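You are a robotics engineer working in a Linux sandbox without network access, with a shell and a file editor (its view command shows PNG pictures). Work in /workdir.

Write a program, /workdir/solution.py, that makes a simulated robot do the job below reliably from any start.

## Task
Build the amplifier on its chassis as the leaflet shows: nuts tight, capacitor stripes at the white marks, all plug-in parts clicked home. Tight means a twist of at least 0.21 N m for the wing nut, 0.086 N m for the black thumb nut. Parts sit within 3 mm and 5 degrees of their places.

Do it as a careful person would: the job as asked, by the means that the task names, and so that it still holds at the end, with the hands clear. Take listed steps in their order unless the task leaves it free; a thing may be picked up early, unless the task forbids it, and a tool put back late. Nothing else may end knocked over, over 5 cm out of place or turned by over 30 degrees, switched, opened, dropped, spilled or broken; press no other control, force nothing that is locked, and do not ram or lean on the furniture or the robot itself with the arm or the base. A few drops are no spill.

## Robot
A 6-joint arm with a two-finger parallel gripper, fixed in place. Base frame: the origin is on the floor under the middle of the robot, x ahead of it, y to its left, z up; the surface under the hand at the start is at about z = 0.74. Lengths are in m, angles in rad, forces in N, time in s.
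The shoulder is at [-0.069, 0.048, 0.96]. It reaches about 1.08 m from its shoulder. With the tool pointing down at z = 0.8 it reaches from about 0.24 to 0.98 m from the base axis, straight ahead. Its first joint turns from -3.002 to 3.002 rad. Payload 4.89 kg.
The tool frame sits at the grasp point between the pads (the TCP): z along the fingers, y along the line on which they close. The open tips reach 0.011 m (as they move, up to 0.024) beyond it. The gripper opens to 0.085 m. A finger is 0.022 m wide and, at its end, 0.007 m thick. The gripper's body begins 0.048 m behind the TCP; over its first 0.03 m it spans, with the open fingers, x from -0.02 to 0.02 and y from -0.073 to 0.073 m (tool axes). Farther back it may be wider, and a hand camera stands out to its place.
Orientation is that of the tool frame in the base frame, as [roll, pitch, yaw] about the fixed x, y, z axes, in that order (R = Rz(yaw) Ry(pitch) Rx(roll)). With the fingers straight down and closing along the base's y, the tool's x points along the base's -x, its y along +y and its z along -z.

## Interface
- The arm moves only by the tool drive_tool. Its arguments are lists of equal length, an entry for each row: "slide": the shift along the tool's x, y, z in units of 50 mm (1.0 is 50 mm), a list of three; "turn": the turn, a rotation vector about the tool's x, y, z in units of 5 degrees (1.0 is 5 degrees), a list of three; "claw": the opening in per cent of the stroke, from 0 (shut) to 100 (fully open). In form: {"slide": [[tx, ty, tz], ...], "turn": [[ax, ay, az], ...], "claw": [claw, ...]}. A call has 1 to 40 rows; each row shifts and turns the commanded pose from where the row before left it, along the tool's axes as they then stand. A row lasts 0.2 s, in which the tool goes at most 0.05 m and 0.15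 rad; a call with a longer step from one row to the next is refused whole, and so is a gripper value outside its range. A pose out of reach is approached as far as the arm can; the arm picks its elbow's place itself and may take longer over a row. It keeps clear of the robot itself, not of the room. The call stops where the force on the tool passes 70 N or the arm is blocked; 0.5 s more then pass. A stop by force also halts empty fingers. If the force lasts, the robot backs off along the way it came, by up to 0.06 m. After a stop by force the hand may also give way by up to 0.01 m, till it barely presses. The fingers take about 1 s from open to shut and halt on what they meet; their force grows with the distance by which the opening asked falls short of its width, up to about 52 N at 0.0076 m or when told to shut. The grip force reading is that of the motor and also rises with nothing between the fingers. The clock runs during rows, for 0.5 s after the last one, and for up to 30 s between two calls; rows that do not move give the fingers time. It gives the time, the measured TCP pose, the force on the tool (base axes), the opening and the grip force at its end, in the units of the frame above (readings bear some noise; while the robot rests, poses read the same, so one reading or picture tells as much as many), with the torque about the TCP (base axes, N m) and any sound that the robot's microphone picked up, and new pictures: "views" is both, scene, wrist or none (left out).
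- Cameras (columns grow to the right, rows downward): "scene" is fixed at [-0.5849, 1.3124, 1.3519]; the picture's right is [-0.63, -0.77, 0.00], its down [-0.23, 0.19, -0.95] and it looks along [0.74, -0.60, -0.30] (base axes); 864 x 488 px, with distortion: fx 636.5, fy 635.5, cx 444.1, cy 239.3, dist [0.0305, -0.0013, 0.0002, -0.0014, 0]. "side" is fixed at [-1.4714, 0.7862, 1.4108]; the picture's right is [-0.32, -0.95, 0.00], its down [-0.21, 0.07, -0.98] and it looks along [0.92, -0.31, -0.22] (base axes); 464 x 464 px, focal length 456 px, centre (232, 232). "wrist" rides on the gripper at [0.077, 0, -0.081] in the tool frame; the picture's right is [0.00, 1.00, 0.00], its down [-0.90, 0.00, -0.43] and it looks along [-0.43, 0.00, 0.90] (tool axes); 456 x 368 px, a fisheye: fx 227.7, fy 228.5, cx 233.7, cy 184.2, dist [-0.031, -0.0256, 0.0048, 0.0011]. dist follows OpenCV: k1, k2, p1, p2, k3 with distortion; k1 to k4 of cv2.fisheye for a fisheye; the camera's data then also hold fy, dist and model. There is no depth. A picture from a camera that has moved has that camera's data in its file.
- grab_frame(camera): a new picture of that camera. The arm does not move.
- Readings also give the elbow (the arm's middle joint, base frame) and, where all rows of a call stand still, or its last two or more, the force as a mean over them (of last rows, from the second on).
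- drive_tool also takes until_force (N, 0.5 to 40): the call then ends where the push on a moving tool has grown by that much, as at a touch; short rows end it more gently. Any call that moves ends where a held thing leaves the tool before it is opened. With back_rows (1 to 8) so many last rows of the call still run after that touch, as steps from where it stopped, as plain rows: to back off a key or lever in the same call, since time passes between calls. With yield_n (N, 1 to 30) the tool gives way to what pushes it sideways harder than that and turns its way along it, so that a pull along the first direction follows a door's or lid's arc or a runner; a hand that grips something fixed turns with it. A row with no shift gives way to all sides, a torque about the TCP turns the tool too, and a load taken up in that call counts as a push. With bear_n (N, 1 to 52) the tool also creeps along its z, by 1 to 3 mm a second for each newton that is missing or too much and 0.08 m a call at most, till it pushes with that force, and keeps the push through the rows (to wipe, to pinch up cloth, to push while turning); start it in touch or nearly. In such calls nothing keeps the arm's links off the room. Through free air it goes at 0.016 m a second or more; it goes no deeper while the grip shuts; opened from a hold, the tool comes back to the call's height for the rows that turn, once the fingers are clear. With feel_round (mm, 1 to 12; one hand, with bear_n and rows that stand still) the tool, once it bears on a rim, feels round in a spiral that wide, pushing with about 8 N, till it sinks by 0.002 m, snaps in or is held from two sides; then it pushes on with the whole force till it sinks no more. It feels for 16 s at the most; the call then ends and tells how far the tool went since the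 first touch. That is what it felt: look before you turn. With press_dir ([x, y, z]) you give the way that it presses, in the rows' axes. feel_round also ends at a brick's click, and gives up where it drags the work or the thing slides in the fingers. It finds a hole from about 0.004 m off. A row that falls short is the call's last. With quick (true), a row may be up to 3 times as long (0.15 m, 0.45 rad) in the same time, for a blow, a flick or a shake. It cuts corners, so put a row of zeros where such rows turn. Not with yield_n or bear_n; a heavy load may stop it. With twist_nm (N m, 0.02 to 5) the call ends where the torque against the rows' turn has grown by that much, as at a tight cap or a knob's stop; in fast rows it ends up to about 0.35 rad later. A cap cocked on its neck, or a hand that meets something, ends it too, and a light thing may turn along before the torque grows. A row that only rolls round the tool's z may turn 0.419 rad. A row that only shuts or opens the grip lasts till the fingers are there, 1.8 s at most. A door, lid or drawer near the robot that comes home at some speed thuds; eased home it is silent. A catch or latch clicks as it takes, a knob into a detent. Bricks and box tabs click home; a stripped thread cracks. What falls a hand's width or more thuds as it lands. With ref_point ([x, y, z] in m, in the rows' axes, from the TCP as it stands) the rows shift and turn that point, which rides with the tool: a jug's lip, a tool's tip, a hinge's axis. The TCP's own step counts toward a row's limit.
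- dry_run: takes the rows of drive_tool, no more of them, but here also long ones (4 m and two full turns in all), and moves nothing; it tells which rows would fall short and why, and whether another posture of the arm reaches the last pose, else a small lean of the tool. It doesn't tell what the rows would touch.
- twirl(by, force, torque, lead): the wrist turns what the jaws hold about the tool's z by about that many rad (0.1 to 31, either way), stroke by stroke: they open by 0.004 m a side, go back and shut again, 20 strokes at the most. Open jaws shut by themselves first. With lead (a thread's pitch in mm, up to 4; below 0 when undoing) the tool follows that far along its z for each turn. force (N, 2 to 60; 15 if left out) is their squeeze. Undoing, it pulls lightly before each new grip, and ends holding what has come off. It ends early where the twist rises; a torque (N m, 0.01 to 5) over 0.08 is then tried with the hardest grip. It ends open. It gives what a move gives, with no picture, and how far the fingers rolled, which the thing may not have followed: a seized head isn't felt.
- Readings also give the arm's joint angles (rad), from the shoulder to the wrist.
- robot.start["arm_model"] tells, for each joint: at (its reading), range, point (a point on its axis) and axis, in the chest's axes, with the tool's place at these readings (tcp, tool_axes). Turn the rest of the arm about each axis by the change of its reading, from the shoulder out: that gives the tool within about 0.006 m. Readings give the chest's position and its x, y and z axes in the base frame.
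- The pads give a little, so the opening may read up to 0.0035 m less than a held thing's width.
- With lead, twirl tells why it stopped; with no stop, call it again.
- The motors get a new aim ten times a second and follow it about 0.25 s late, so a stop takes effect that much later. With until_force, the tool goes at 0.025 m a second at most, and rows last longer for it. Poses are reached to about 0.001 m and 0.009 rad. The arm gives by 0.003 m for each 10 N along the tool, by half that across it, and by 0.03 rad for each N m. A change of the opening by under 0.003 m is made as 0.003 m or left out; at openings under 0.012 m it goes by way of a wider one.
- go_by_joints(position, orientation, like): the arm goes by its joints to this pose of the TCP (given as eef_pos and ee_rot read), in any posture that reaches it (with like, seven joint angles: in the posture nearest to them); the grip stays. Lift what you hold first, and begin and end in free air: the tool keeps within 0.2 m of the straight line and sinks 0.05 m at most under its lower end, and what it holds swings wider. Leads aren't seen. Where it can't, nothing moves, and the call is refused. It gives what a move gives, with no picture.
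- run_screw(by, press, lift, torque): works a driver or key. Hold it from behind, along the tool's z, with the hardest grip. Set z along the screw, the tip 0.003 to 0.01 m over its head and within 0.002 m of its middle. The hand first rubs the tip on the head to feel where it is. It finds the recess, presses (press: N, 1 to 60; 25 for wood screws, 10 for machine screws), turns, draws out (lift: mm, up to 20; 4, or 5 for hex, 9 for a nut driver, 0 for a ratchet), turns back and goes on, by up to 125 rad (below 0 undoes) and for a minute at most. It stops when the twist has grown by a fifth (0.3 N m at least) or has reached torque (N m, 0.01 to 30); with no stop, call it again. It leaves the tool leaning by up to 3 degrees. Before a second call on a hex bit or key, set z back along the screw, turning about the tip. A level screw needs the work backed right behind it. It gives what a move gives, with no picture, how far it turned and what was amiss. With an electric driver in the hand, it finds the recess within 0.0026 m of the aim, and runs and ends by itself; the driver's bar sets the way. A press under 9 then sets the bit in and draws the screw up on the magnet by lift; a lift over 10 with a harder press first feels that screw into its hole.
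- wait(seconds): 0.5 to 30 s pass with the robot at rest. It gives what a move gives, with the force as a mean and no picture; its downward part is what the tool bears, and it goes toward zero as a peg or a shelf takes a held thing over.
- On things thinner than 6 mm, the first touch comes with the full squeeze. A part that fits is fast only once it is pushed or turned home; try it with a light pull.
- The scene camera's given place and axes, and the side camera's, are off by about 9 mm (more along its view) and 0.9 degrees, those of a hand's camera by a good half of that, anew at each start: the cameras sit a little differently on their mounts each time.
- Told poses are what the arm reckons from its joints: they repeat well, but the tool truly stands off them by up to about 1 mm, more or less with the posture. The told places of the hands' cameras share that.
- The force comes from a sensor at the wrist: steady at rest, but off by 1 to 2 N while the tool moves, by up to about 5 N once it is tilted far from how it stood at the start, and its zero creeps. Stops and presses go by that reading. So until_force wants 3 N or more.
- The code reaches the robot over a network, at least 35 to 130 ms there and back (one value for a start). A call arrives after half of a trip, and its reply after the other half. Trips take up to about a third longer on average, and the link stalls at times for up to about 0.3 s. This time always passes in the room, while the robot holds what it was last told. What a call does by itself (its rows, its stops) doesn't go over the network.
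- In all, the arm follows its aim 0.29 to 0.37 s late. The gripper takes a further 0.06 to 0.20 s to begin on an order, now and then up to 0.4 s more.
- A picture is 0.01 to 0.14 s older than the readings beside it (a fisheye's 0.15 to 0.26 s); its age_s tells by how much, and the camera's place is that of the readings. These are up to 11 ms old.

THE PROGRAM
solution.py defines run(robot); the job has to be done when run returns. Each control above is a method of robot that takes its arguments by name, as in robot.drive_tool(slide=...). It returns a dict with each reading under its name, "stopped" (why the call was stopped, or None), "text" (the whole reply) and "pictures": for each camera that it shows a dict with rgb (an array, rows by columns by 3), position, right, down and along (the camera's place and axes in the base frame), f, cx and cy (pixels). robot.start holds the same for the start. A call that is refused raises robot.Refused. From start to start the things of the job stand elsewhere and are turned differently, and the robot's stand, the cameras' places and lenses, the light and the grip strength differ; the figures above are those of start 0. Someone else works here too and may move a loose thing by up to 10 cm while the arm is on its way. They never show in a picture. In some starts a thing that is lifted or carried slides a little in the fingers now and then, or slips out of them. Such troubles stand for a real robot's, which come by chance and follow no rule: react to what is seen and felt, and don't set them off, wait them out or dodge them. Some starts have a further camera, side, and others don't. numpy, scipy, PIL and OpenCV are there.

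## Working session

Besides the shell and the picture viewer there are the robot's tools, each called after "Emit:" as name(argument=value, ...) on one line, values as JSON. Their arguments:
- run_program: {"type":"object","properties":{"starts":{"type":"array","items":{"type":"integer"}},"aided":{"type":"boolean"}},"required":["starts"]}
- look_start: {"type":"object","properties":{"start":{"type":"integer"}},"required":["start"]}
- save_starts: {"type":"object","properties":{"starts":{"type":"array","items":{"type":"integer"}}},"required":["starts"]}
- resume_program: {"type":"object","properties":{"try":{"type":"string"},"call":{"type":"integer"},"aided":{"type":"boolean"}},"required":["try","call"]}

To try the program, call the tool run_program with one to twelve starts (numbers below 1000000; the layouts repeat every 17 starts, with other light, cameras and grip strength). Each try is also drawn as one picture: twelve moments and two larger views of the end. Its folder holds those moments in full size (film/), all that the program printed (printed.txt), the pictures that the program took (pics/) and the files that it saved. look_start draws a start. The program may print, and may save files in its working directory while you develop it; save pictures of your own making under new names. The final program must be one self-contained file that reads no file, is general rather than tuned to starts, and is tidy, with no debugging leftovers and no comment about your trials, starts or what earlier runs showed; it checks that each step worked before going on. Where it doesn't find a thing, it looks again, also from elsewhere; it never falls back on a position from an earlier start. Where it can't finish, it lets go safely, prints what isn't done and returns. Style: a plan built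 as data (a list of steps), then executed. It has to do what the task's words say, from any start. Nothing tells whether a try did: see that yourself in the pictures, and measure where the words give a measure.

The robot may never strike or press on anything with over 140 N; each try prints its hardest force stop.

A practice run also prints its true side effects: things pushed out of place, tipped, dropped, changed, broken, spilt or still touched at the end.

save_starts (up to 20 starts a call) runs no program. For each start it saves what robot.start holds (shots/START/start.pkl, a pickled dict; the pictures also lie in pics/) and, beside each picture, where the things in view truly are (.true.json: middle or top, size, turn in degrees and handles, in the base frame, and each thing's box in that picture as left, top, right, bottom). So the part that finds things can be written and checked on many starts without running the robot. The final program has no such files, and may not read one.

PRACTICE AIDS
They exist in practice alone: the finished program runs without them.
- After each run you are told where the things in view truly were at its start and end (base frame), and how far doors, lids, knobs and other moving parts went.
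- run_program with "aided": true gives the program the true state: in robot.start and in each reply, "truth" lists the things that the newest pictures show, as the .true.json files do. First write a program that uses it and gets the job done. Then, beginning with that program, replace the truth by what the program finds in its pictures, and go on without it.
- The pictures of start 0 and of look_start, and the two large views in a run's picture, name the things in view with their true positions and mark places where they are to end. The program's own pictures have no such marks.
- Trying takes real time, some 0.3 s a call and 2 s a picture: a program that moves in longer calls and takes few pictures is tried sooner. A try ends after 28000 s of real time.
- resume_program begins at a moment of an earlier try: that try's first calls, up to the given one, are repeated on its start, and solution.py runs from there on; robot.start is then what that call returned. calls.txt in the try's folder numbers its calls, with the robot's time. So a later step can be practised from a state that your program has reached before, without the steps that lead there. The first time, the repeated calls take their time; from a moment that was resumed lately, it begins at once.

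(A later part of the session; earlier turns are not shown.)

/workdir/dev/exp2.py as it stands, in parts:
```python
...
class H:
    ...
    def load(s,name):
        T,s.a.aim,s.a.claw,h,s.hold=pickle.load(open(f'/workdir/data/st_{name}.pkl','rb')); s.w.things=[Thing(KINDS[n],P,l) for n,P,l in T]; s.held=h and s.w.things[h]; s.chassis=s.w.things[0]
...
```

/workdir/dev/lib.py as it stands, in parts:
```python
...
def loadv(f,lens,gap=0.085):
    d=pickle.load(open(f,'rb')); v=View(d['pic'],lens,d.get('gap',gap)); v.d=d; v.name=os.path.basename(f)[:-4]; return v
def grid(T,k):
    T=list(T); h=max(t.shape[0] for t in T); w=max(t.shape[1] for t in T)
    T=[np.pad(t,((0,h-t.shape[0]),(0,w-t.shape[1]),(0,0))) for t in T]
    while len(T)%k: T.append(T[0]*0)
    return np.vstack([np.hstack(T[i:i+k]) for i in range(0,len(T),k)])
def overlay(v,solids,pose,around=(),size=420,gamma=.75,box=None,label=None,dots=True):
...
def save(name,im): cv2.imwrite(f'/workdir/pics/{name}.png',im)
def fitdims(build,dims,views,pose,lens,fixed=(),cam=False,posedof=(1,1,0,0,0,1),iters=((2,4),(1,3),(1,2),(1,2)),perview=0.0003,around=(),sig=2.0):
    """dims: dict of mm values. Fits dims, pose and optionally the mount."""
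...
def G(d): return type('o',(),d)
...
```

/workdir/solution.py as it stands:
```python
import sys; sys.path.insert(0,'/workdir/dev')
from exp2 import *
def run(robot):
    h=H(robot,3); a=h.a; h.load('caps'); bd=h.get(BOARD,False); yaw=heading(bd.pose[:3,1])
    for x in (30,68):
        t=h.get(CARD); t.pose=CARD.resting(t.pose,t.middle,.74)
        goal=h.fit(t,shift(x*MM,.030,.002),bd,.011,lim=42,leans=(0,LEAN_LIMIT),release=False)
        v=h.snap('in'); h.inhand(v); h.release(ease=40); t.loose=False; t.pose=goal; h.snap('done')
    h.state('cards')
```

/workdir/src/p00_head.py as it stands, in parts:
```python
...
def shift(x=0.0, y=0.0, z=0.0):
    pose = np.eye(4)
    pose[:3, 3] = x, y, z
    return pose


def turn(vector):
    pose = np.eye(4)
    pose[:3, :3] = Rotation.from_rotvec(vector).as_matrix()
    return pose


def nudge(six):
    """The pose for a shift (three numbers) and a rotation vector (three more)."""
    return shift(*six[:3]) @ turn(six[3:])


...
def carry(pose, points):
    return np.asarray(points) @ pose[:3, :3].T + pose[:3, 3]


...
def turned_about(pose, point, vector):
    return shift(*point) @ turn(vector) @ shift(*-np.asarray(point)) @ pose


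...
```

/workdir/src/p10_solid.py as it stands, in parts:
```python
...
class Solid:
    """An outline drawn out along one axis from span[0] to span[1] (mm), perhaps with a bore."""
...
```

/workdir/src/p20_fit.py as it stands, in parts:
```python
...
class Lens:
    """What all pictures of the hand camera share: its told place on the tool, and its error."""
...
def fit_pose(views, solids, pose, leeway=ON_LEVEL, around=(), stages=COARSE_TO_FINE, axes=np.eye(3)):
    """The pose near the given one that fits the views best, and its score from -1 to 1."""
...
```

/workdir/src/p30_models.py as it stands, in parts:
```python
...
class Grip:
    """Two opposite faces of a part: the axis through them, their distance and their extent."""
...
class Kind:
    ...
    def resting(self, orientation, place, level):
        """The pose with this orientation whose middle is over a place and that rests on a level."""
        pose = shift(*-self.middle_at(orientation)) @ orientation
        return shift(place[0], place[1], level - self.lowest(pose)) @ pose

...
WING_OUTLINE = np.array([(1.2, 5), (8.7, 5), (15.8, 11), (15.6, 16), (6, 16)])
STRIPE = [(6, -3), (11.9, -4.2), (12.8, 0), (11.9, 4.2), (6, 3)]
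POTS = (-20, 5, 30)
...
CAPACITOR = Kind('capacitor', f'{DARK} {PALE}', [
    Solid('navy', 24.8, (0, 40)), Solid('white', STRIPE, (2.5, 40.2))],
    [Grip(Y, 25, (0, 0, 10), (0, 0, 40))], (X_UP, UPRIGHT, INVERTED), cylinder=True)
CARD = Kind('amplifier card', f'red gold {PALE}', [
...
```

View /workdir/pics/a.png

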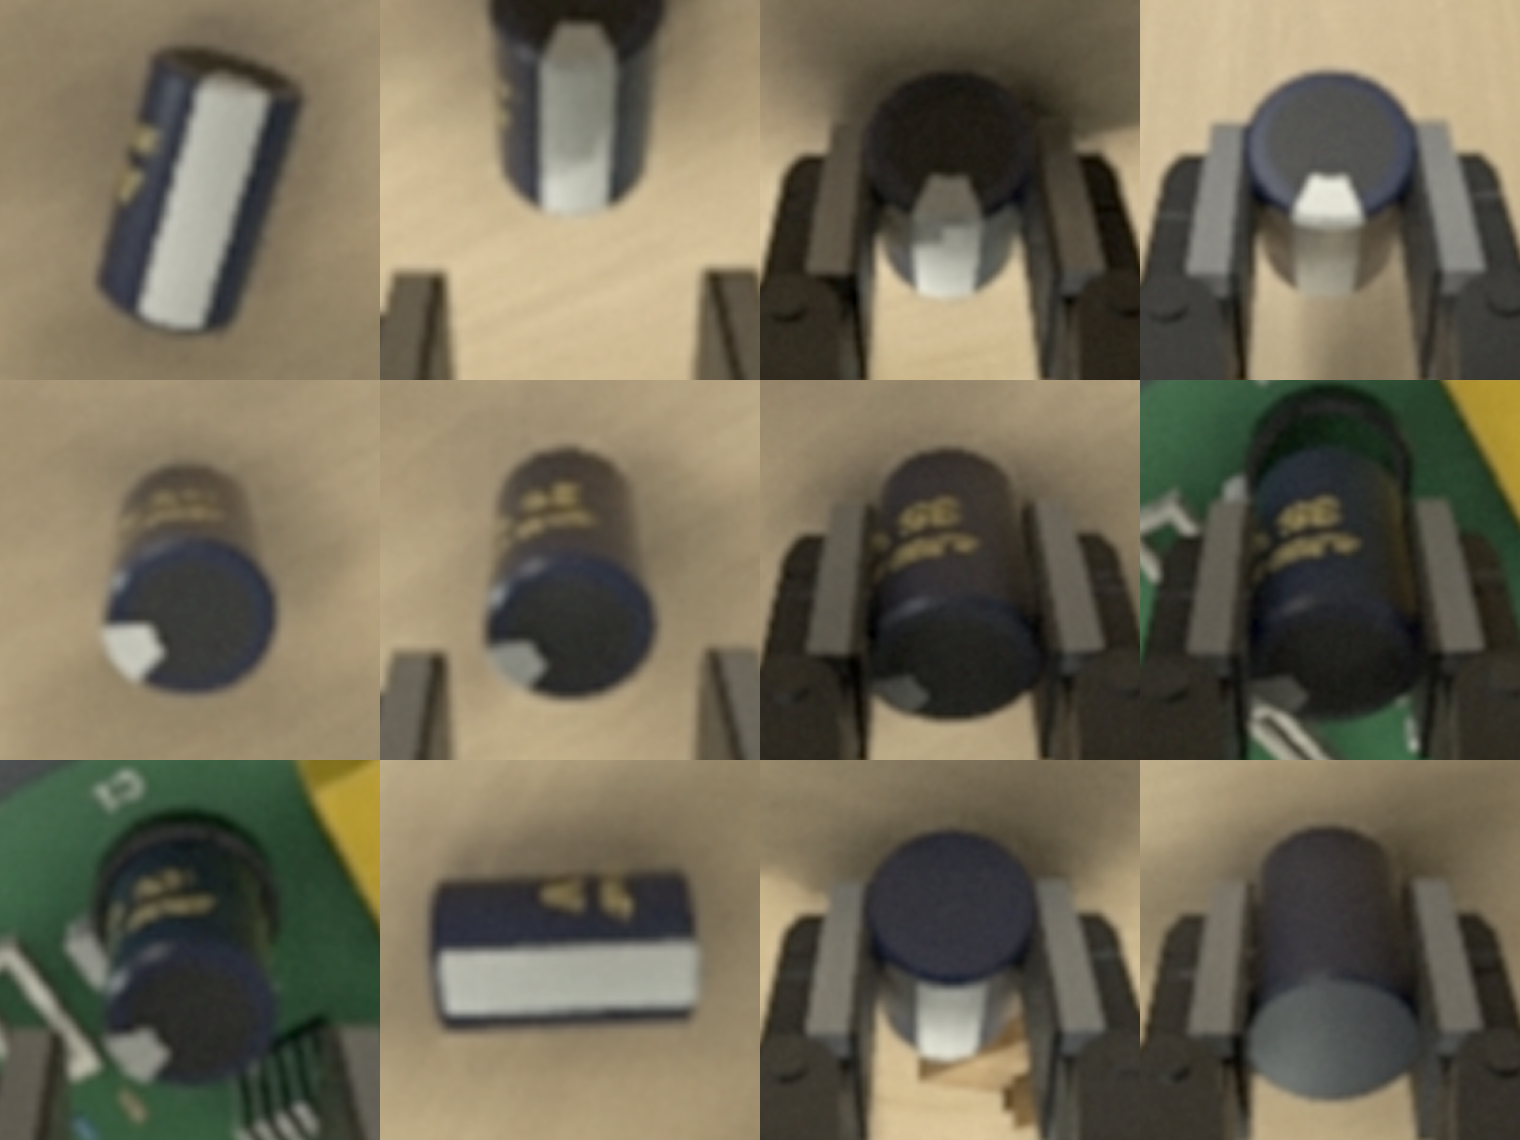

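```bash
cd /workdir/dev; cat > m_cap.py <<'E'
from lib import *
import glob
lens=Lens(); L=lambda n:loadv(glob.glob(f'/workdir/runs/027_start3/{n:02d}_*.pkl')[0],lens)
lens.error=L(1).d['mount']; lens.told_in_tool=nudge(np.array([-.76,-.4,.24,0,0,0])*1e-3)@CAMERA_IN_TOOL
def build(**d):
    g=G(d); return [Solid('navy',g.d,(0,g.h)),Solid('navy',21,(g.h,39.8),sharp=False),
      Solid('white',[(g.xi,-g.wi),(g.xo,-g.wo),(g.xb,-2),(g.xb,2),(g.xo,g.wo),(g.xi,g.wi)],(g.z0,g.z1))]
P0=[P for n,P,l in pickle.load(open('/workdir/data/st_cover.pkl','rb'))[0] if n=='capacitor']
T=[]
v=L(16); up=CAPACITOR.resting(UPRIGHT,carry(v.tool,[0,0,0]),.74)
base=dict(d=25,h=38.8,xi=6.5,wi=2.8,xo=11.7,wo=5.2,xb=12.8,z0=1.5,z1=40.2)
for W,P,dof in (([L(10),L(11),L(12)],P0[1],(1,1,0,1,1,1)),([L(1),L(2),L(3)],P0[0],(1,1,0,1,1,1)),([L(14),L(15),L(16)],up,(1,1,0,0,0,1))):
    S=build(**base)
    c=[P@turn(k*15*DEG*Z) for k in range(24)] if P is up else [P,P@turned_about(UPRIGHT,CAPACITOR.middle,np.pi*X)]
    F=[fit_pose(W[:2],S,Q) for Q in c]; print([round(f[1],2) for f in F]); P=max(F,key=lambda f:f[1])[0]
    dims,P,off=fitdims(build,base,W,P,lens,posedof=dof,iters=((1,3),(1,3),(1,2),(1,2),(1,2)),sig=.6,perview=.0004)
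    T+=[overlay(v,build(**dims),shift(*o)@P,size=400) for v,o in zip(W,off)]
save('a',grid(T,3))
E
python m_cap.py
```

```text
[0.13, 0.01]
rms 0.246 score 0.54 pose [ 0.7304 -0.2546  0.7524 -0.6113 -1.483  -0.6142] mount [-0.0021 -0.0023 -0.0109  0.0014 -0.0027  0.0103] off sd mm [0.462  0.3765 0.0405]
d=23.74, h=38.74(±0.3), xi=5.61(±0.3), wi=2.55(±0.3), xo=11.94(±0.3), wo=5.05, xb=12.88(±0.3), z0=1.79(±0.3), z1=40.06(±0.3)
[0.27, 0.34]
rms 0.233 score 0.65 pose [ 0.408  -0.402   0.7524 -1.9341 -0.5558 -1.8932] mount [-0.0021 -0.0023 -0.0109  0.0014 -0.0027  0.0103] off sd mm [0.0496 0.2453 0.0396]
d=23.85, h=39.64(±0.2), xi=6.50(±0.6), wi=2.80(±0.6), xo=11.42(±0.2), wo=5.12, xb=13.35(±0.2), z0=1.69(±0.3), z1=39.67(±0.3)
[-0.01, -0.01, -0.04, -0.03, -0.1, -0.13, -0.15, -0.18, -0.18, -0.15, -0.1, -0.13, -0.17, -0.11, -0.07, -0.06, -0.03, 0.04, 0.04, 0.05, -0.0, -0.04, -0.03, -0.02]
rms 0.236 score 0.39 pose [ 0.7195 -0.2419  0.74    0.     -0.     -1.623 ] mount [-0.0021 -0.0023 -0.0109  0.0014 -0.0027  0.0103] off sd mm [0.0361 0.119  0.0258]
d=24.66(±0.2), h=37.79(±0.3), xi=5.89(±0.6), wi=2.60(±0.6), xo=11.66(±0.3), wo=5.00(±0.3), xb=12.16(±0.4), z0=1.50(±0.6), z1=39.29(±0.5)
```

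View /workdir/pics/a.png

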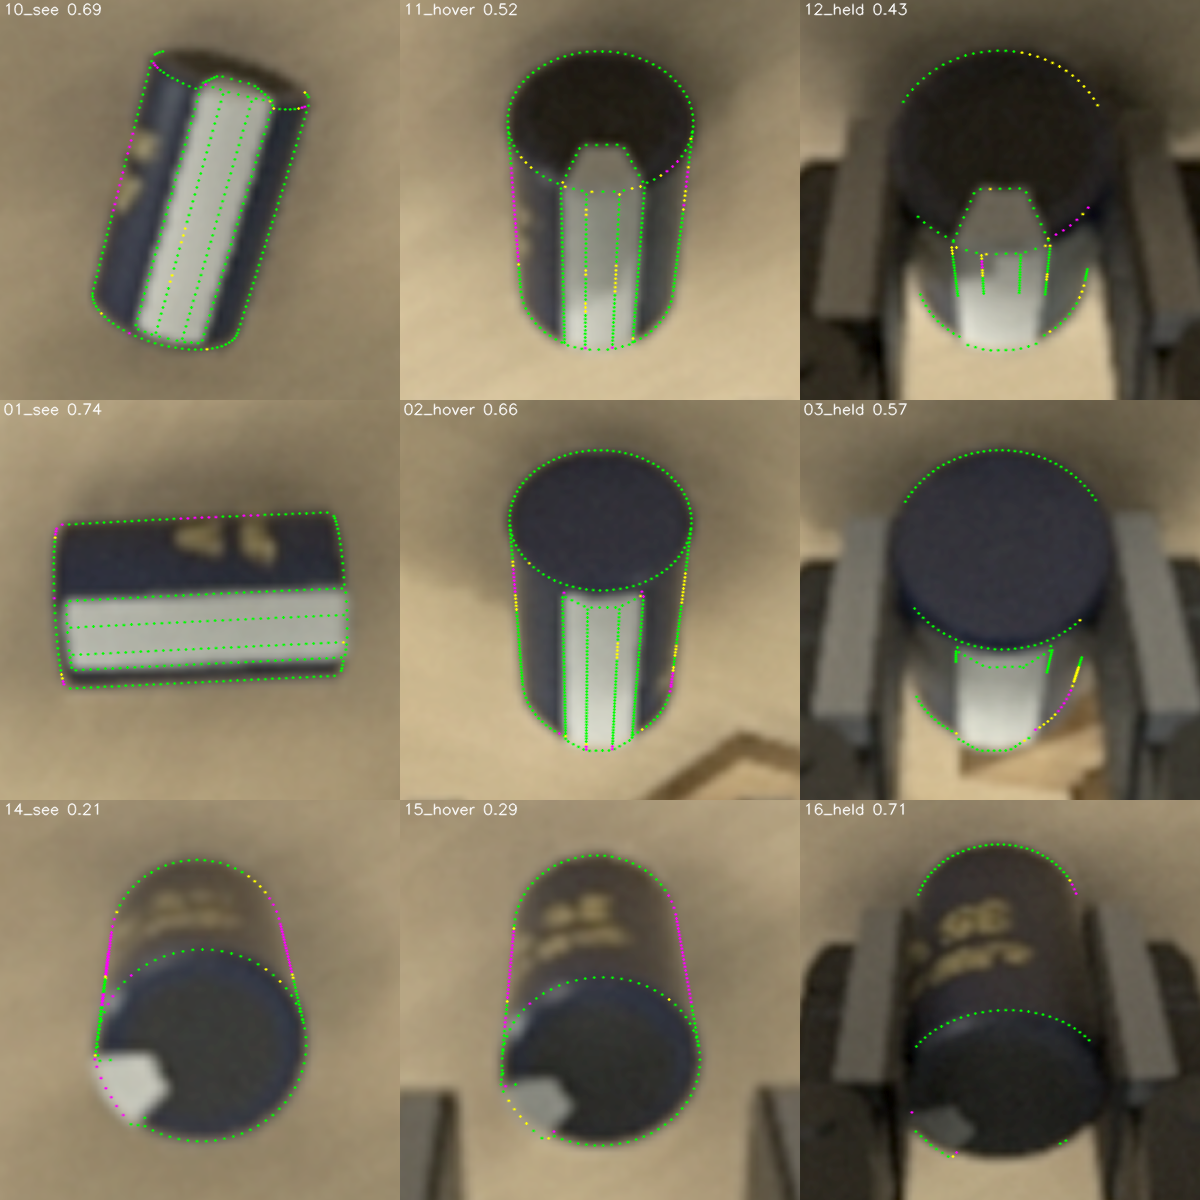

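```bash
cd /workdir; python - <<'E'
p='src/p30_models.py'; s=open(p).read()
s=s.replace("STRIPE = [(6, -3), (11.9, -4.2), (12.8, 0), (11.9, 4.2), (6, 3)]","STRIPE = [(5.8, -2.6), (11.7, -5.1), (13, 0), (11.7, 5.1), (5.8, 2.6)]")
s=s.replace("Solid('navy', 24.8, (0, 40)), Solid('white', STRIPE, (2.5, 40.2))],\n    [Grip(Y, 25,","Solid('navy', 24, (0, 39.2)), Solid('white', STRIPE, (1.6, 39.9))],\n    [Grip(Y, 24.4,")
open(p,'w').write(s)
E
for r in 013 014 015 016 017 018 019 020 021 022 023 024 025 026; do echo "== $r"; tail -n +4 runs/${r}_start3/solution.py | cut -c1-260; done | head -230
```

```text
== 013
    h=H(robot,3); a=h.a; h.load('wing')
    t=h.get(WING_NUT)
    goal=h.fit(t,shift(-.118,0,.046),h.chassis,.011,lim=8,release=False)
    h.state('wingon')
    for k in range(3):
        r=robot.twirl(by=31,force=15,torque=.25,lead=.7); a.note(r); a.aim=a.pose; print(r['text']); print(list(r)); print('z',((a.pose@inverse(h.hold))[2,3]-goal[2,3])*1e3)
        h.snap('tw')
        if 'tight' in r['text'] or r['stopped']: break
== 014
    h=H(robot,3); a=h.a; h.load('wingon'); a.aim=a.pose; a.claw=100*a.gap/STROKE
    t=h.held; v=h.snap('a'); best=[]
    for k in range(12):
        P=h.chassis.pose@shift(-.118,0,.046)@turn(k*15*DEG*Z); best.append(fit_pose([v],t.kind.solids,P,(.001,.001,.001,1e-6,1e-6,.3),h.w.scene(place_of(P),[t])))
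    P,s=max(best,key=lambda b:b[1]); h.draw(v,t.kind,P,name='w'); print(s,as_six(inverse(h.chassis.pose)@P),as_six(inverse(a.pose@inverse(h.hold))@P))
    a.grip(0); a.follow([],rest=3,loaded=True); print(a.gap,a.reply['torque'])
    for k in range(60):
        a.follow([a.aim@turn(.02*Z)],rest=3,loaded=True); print(k,a.reply['ee_rot'][2],a.reply['torque'],a.gap,[ (q,a.reply[q]) for q in a.reply if q not in ('stopped', 'text', 'clock', 'eef_pos', 'ee_rot', 'ft_force', 'mean force', 'torque', 'finger_gap', 'gr
== 015
    h=H(robot,3); a=h.a; h.load('wingon'); a.aim=a.pose; a.claw=100*a.gap/STROKE
    seat=h.chassis.pose@shift(-.118,0,.046)
    yaw=heading(-a.pose[:3,0])
    T=pointing_down(place_of(seat)+[0,0,.010+tip_depth(.0035)],yaw+math.pi/2)
    a.follow([up(a.aim,.02)]); a.follow([up(T,.02)]); a.grip(.016); a.go_exactly(T); a.grip(0); a.follow([],rest=3,loaded=True); print(a.gap,a.reply['torque'],a.force)
    for k in range(70):
        a.follow([a.aim@turn(.027*Z)],rest=3,loaded=True); print(k,a.reply['ee_rot'][2],a.reply['torque'],a.gap,extra(a.reply))
== 016
    h=H(robot,3); a=h.a; h.load('wingon'); a.aim=a.pose; a.claw=100*a.gap/STROKE
    t=h.held; h.held=None; t.loose=False; t.pose=h.chassis.pose@shift(-.118,0,.046)
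    a.follow([up(a.aim,.06)],rest=2)
    t=h.get(BOARD); t.pose=h.fit(t,B(0,0,0),h.chassis,.012,lim=10,leans=(0,LEAN_LIMIT)); h.state('board')
    for n in range(2):
        t=h.get(THUMB_NUT); h.stand(t,t.middle); t.loose=False
    for t in h.w.things:
        if t.kind is THUMB_NUT: t.loose=True
    h.state('nuts')
== 017
    h=H(robot,3); a=h.a; h.load('nuts'); bd=h.get(BOARD,False)
    for x,y in ((96,-61),(-96,61)):
        t=h.get(THUMB_NUT)
        goal=h.fit(t,shift(x*MM,y*MM,.002),bd,.009,lim=8,release=False,pre=.004)
        print('tip z in nut',carry(h.hold,[0,0,tip_depth(.016)])*1e3,'q6',a.reply['joint angles'][-1])
        if x<0: h.state('nut2'); break
        for k in range(3):
            r=robot.twirl(by=31,force=15,torque=.13,lead=.7); a.note(r); a.aim=a.pose; print(extra(r),a.gap,'z',((a.pose@inverse(h.hold))[2,3]-goal[2,3])*1e3)
            if r['stopped']: break
        a.claw=100*a.gap/STROKE; a.grip(0); a.follow([],rest=3,loaded=True); print(a.gap,a.reply['torque'],a.force); L=[]
        for k in range(25):
            a.follow([a.aim@turn(.027*Z)],rest=3,loaded=True); L.append((a.reply['torque'][2],extra(a.reply)))
        print(L)
        h.release(); t.loose=False; t.pose=goal; h.snap('n')
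== 018
    h=H(robot,3); a=h.a; h.load('nut2'); bd=h.get(BOARD,False); t=h.held; goal=bd.pose@shift(-.096,.061,.002)
    def z(): return f3(place_of(a.pose@inverse(h.hold))-place_of(goal),1e3)
    a.follow([up(a.aim,.004)],rest=2); print(z(),a.reply['clock'])
    a.follow([],rest=1,bear_n=8,feel_round=3); print(a.reply['text'],z())
    a.follow([],rest=3); print(a.force,z()); h.snap('f'); h.state('nut2on')
    for k in range(3):
        r=robot.twirl(by=31,force=15,torque=.15,lead=.7); a.note(r); a.aim=a.pose; print(extra(r),a.gap,'z',z(),a.force)
        if r['stopped']: break
    a.claw=100*a.gap/STROKE; h.held=None; a.follow([up(a.aim,.05)],rest=2); t.loose=False; t.pose=goal; h.snap('n'); h.state('nut2done')
== 019
    h=H(robot,3); a=h.a; h.load('nut2on'); bd=h.get(BOARD,False); t=h.held
    P=a.pose@inverse(h.hold); base=place_of(P)-[0,0,.005]; yaw=heading(-a.pose[:3,0]); yaw=heading(h.chassis.pose[:3,1])+(math.pi if abs(wrapped(yaw-heading(h.chassis.pose[:3,1])))>1.6 else 0)
    base[:2]=a.pose[:2,3]
    a.grip(.020); turned=0; log=[]
    def T(turned,ang): return pointing_down(base+[0,0,.013+max(0,.005-turned*.0008/math.tau)+tip_depth(.016)],yaw+ang)
    a.go_exactly(T(0,.36)); t0=a.reply['clock']
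    for k in range(70):
        a.grip(.0135)
        y0=a.reply['joint angles'][-1]
        ok=a.follow([a.aim@turn(.72*Z)],pace=.12,rest=1,loaded=True,twist_nm=.08); d=a.reply['joint angles'][-1]-y0; turned+=d
        log.append(f"{d:.2f}/{a.reply['torque'][2]:.2f}/{length(a.force[:2]):.0f}"+('' if ok else '!'))
        if not ok:
            if k<3 or turned>30: print(a.stopped)
            L=[]
            for _ in range(5): a.follow([],rest=1,loaded=True); L.append(a.reply['torque'][2])
            log.append(str(L))
            if np.mean(L)>.15: break
        a.grip(.020); a.follow([T(turned,.36)],pace=.12)
    print(' '.join(log),turned,a.gap,a.reply['clock']-t0)
    a.grip(.020); h.held=None; a.follow([up(a.aim,.05)],rest=2); t.loose=False; t.pose=bd.pose@shift(-.096,.061,.002); h.snap('n'); h.state('nut2done')
== 020
    h=H(robot,3); a=h.a; h.load('nut2done'); a.aim=a.pose; a.claw=100*a.gap/STROKE
    T=a.pose; print(a.gap)
    for g in (.0135,.0135,.012,.010,.0):
        a.grip(.021); a.go_exactly(T); a.grip(g); L=[(a.gap,a.reply['gripper_force'],a.reply['torque'][2])]
        for k in range(12):
            a.follow([a.aim@turn(.054*Z)],rest=1,loaded=True); L.append(a.reply['torque'][2]); 
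            if extra(a.reply): L.append(extra(a.reply))
        print(g,L,a.gap)
== 021
    h=H(robot,3); a=h.a; h.load('nut2done'); a.aim=a.pose; a.claw=100*a.gap/STROKE; bd=h.get(BOARD,False)
    a.follow([up(a.aim,.05)],rest=2)
    for y in (-19,-41):
        t=h.get(FUSE); seat=shift(-.050,y*MM,.015)@X_UP
        h.fit(t,seat,bd,.003,lim=40); print(a.reply['text'][-200:])
    h.state('fuses')
    t=h.get(RELAY); h.stand(t,t.middle)
    h.fit(t,shift(-.066,.028,.002),bd,.008,lim=45)
    h.state('relay')
    t=h.get(COVER); h.fit(t,shift(-.066,-.030,.002),bd,.014,lim=45)
    h.state('cover')
== 022
    h=H(robot,3); a=h.a; h.load('fuses'); bd=h.get(BOARD,False); yaw=heading(bd.pose[:3,1])
    for y in (-19,-41): poke(h,carry(bd.pose,[-.066,y*MM,.015]),yaw)
    h.snap('p')
    poke(h,carry(bd.pose,[-.066,0,.002]),yaw+math.pi/2,lim=5)
    poke(h,carry(h.chassis.pose,[0,.0805,.0395]),yaw,lim=5)
    poke(h,carry(h.chassis.pose,[.047+.096,-.061,.042]),yaw,lim=5)
== 023
    h=H(robot,3); a=h.a; h.load('fuses'); bd=h.get(BOARD,False); yaw=heading(bd.pose[:3,1])
    T=min((pointing_down(carry(bd.pose,[-.066,-.041,.0128+tip_depth(.032)]),yaw+k*math.pi) for k in (0,1)),key=lambda T:abs((a.kinematics.joints(T,-1))[5]))
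    a.grip(.040); h.travel(up(T,.03)); a.go_exactly(up(T,.003)); a.go_exactly(T); a.follow([],rest=2); f0=a.force; a.grip(0); print(a.gap,f0,a.force); L=[]
    def z(): return round((a.pose[2,3]-T[2,3])*1e3,1)
    for k in range(16):
        a.follow([up(a.aim,.001)],rest=3,loaded=True); L.append((z(),round(a.force[2]-f0[2]),extra(a.reply)))
    print(L); h.snap('pulled'); L=[]
    for k in range(28):
        a.follow([up(a.aim,-.001)],rest=3,loaded=True); L.append((z(),round(a.force[2]-f0[2]),extra(a.reply)))
    print(L)
== 024
    h=H(robot,3); a=h.a; h.load('fuses'); bd=h.get(BOARD,False); yaw=heading(bd.pose[:3,1]); pt=carry(bd.pose,[-.066,-.03,.010]); a.grip(.085)
    n=0
    for dy,lean in ((0,-.6),(math.pi,-.5),(math.pi/2,-.6),(-math.pi/2,-.6),(0,.2),(math.pi/2,.2),(math.pi,.2)):
        for d in (.10,.11,.12,.13,.15,.18):
            T=pointing_down([0,0,0],yaw+dy,lean); T=shift(*(pt-carry(T@CAMERA_IN_TOOL,d*np.array([0,-.15,1]))))@T
            q=a.kinematics.joints(T,.1)
            if q is not None and h.p.body_room([q],[finger_balls(.085)])[0]>.002: h.travel(T); h.snap('c'); print(dy,lean,d); break
== 025
    h=H(robot,3); a=h.a; h.load('fuses'); bd=h.get(BOARD,False); yaw=heading(bd.pose[:3,1])
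    poke(h,carry(bd.pose,[-.066,-.019,.015]),yaw,lim=64)
    T=pointing_down(carry(bd.pose,[-.066,-.041,.018+tip_depth(0)]),yaw+math.pi)
    if abs(a.kinematics.joints(T,-1)[5])>2: T=T@turn(math.pi*Z)
    h.travel(up(T,.02)); a.go_exactly(T)
    a.follow([],rest=25,bear_n=50); print(a.reply['text'][:900]); print(carry(inverse(bd.pose)@a.pose,[0,0,tip_depth(0)]))
    a.follow([up(a.pose,.04)],rest=2)
== 026
    h=H(robot,3); a=h.a; h.load('fuses'); bd=h.get(BOARD,False); yaw=heading(bd.pose[:3,1])
    def tr(): print([(t['centre'],t['yaw'],t['tilt'],t['foot_top_z']) for t in robot.grab_frame(camera='wrist')['truth'] if 'ceramic' in t['name']])
    def at(y,z,yw,lean=0):
        c=carry(bd.pose,[-.066,y,z]); return pointing_down(c,yw,lean)@shift(0,0,.001-tip_depth(.032))
    def redo(y,y0,y1,lean):
        T=at(y,.0142,y0,lean); a.grip(.040); h.travel(up(T,.03)); tr(); a.go_exactly(up(T,.004)); a.go_exactly(T); a.grip(0); a.follow([up(T,.03)]); print(a.gap)
        T=at(y,.0145,y1); h.travel(up(T,.03)); a.go_exactly(up(T,.004)); a.go_exactly(T); a.grip(.039); a.follow([up(T,.03)],rest=2); tr()
        poke(h,carry(bd.pose,[-.066,y,.015]),yaw,lim=45); tr()
    y0=yaw if abs(a.kinematics.joints(at(-.019,.014,yaw),-1)[5])<1.6 else yaw+math.pi
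    redo(-.019,y0+math.pi/2*0,y0,14*DEG)
    redo(-.041,y0,y0,-14*DEG)
```

```bash
cd /workdir/dev; python - <<'E'
from lib import *
T=[cv2.resize(cv2.imread(f'/workdir/pics/rel{s:02d}.png'),None,fx=1.1,fy=1.1,interpolation=cv2.INTER_NEAREST) for s in range(16)]
save('a',grid(T,4))
E
cat t_plan.py; python - <<'E'
import pickle
d=pickle.load(open('/workdir/shots/0/start.pkl','rb')); print({k:(v if k not in('pictures','arm_model') else '..') for k,v in d.items()})
E
```

```text
from lib import *
B=lambda x,y,z,R=UPRIGHT:shift((47+x)*MM,y*MM,(20+z)*MM)@R
SEATS=[(PAD,shift(-.118,0,.008)),(RING,shift(-.118,0,.012)),(DISC,shift(-.118,0,.042)),(WING_NUT,shift(-.118,0,.049)),(BOARD,B(0,0,0)),(THUMB_NUT,B(-96,61,6)),(THUMB_NUT,B(96,-61,6)),
 (FUSE,B(-50,-19,15,X_UP)),(FUSE,B(-50,-41,15,X_UP)),(RELAY,B(-66,28,2)),(COVER,B(-66,-30,2)),(CAPACITOR,B(-15,40,2)),(CAPACITOR,B(-15,-40,2)),(CARD,B(30,30,2)),(CARD,B(68,30,2)),(CONTROL,B(48,-34,2)),(GREY_KNOB,B(28,-34,22)),(GREY_KNOB,B(53,-34,22)),(ORANGE_KNOB,B(78,-34,22))]
def d(m): return f'c{m.cost:.2f} lean {lean_of(m.source@m.hold)/DEG:.0f}/{lean_of(m.goal@m.hold)/DEG:.0f} w{m.width*1e3:.0f} tip{(carry(m.hold,[0,0,tip_depth(m.width)])*1e3).round(1)}'
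for s in map(int,sys.argv[1:]):
    w,C=world_of(s); p=Planner(w,kin(s)); print('==',s)
    for kind,S in SEATS:
        t=[t for t in w.things if t.kind is kind and t.loose]
        if not t: print(kind.name,'missing'); continue
        t=t[0]; t0=time.time(); leans=(0,LEAN_LIMIT) if kind in(CARD,BOARD) else (0,.01)
        M=p.moves(t,[C@S@turn(0*Z)],leans if leans[1]>.1 else (0,.02)); txt=''
        if not M:
            for st in (UPRIGHT,t.pose):
                for spot,free in p.spots(t,place_of(C@S)):
                    M=p.moves(t,p.resting_places(t,st,spot,free))
                    if M: break
                if M: break
            if M:
                txt=('stand ' if st is UPRIGHT else 'SHIFT ')+d(M[0]); t.pose=M[0].goal; M=p.moves(t,[C@S],leans if leans[1]>.1 else (0,.02))
        print(f'{kind.name:16s}',txt,'|',d(M[0]) if M else 'NONE',f'{time.time()-t0:.1f}s',flush=True)
        t.pose=C@S; t.loose=False
{'stopped': None, 'text': 'clock: 0.0\neef_pos: [0.1037, 0.5011, 1.0075]\nee_rot: [3.141, -0.002, 3.136]\nft_force: [0.0, 0.0, 0.0]\ntorque: [0.0, 0.0, 0.0]\nfinger_gap: 0.0851\ngripper_force: 0.1\njoint angles: [1.213, 0.04, 0.0, 1.883, 1.922, 1.569, 1.218]\nelbow: [0.0588, 0.018, 1.3852]\nchest position: [0.0001, 0.0002, 0.9598]\nchest axes: [[1.0, 0.0, 0.0], [0.0, 1.0, 0.0], [0.0, 0.0, 1.0]]', 'clock': 0.0, 'eef_pos': [0.1037, 0.5011, 1.0075], 'ee_rot': [3.141, -0.002, 3.136], 'ft_force': [0.0, 0.0, 0.0], 'torque': [0.0, 0.0, 0.0], 'finger_gap': 0.0851, 'gripper_force': 0.1, 'joint angles': [1.213, 0.04, 0.0, 1.883, 1.922, 1.569, 1.218], 'elbow': [0.0588, 0.018, 1.3852], 'chest position': [0.0001, 0.0002, 0.9598], 'chest axes': [[1.0, 0.0, 0.0], [0.0, 1.0, 0.0], [0.0, 0.0, 1.0]], 'pictures': '..', 'arm_model': '..'}
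```

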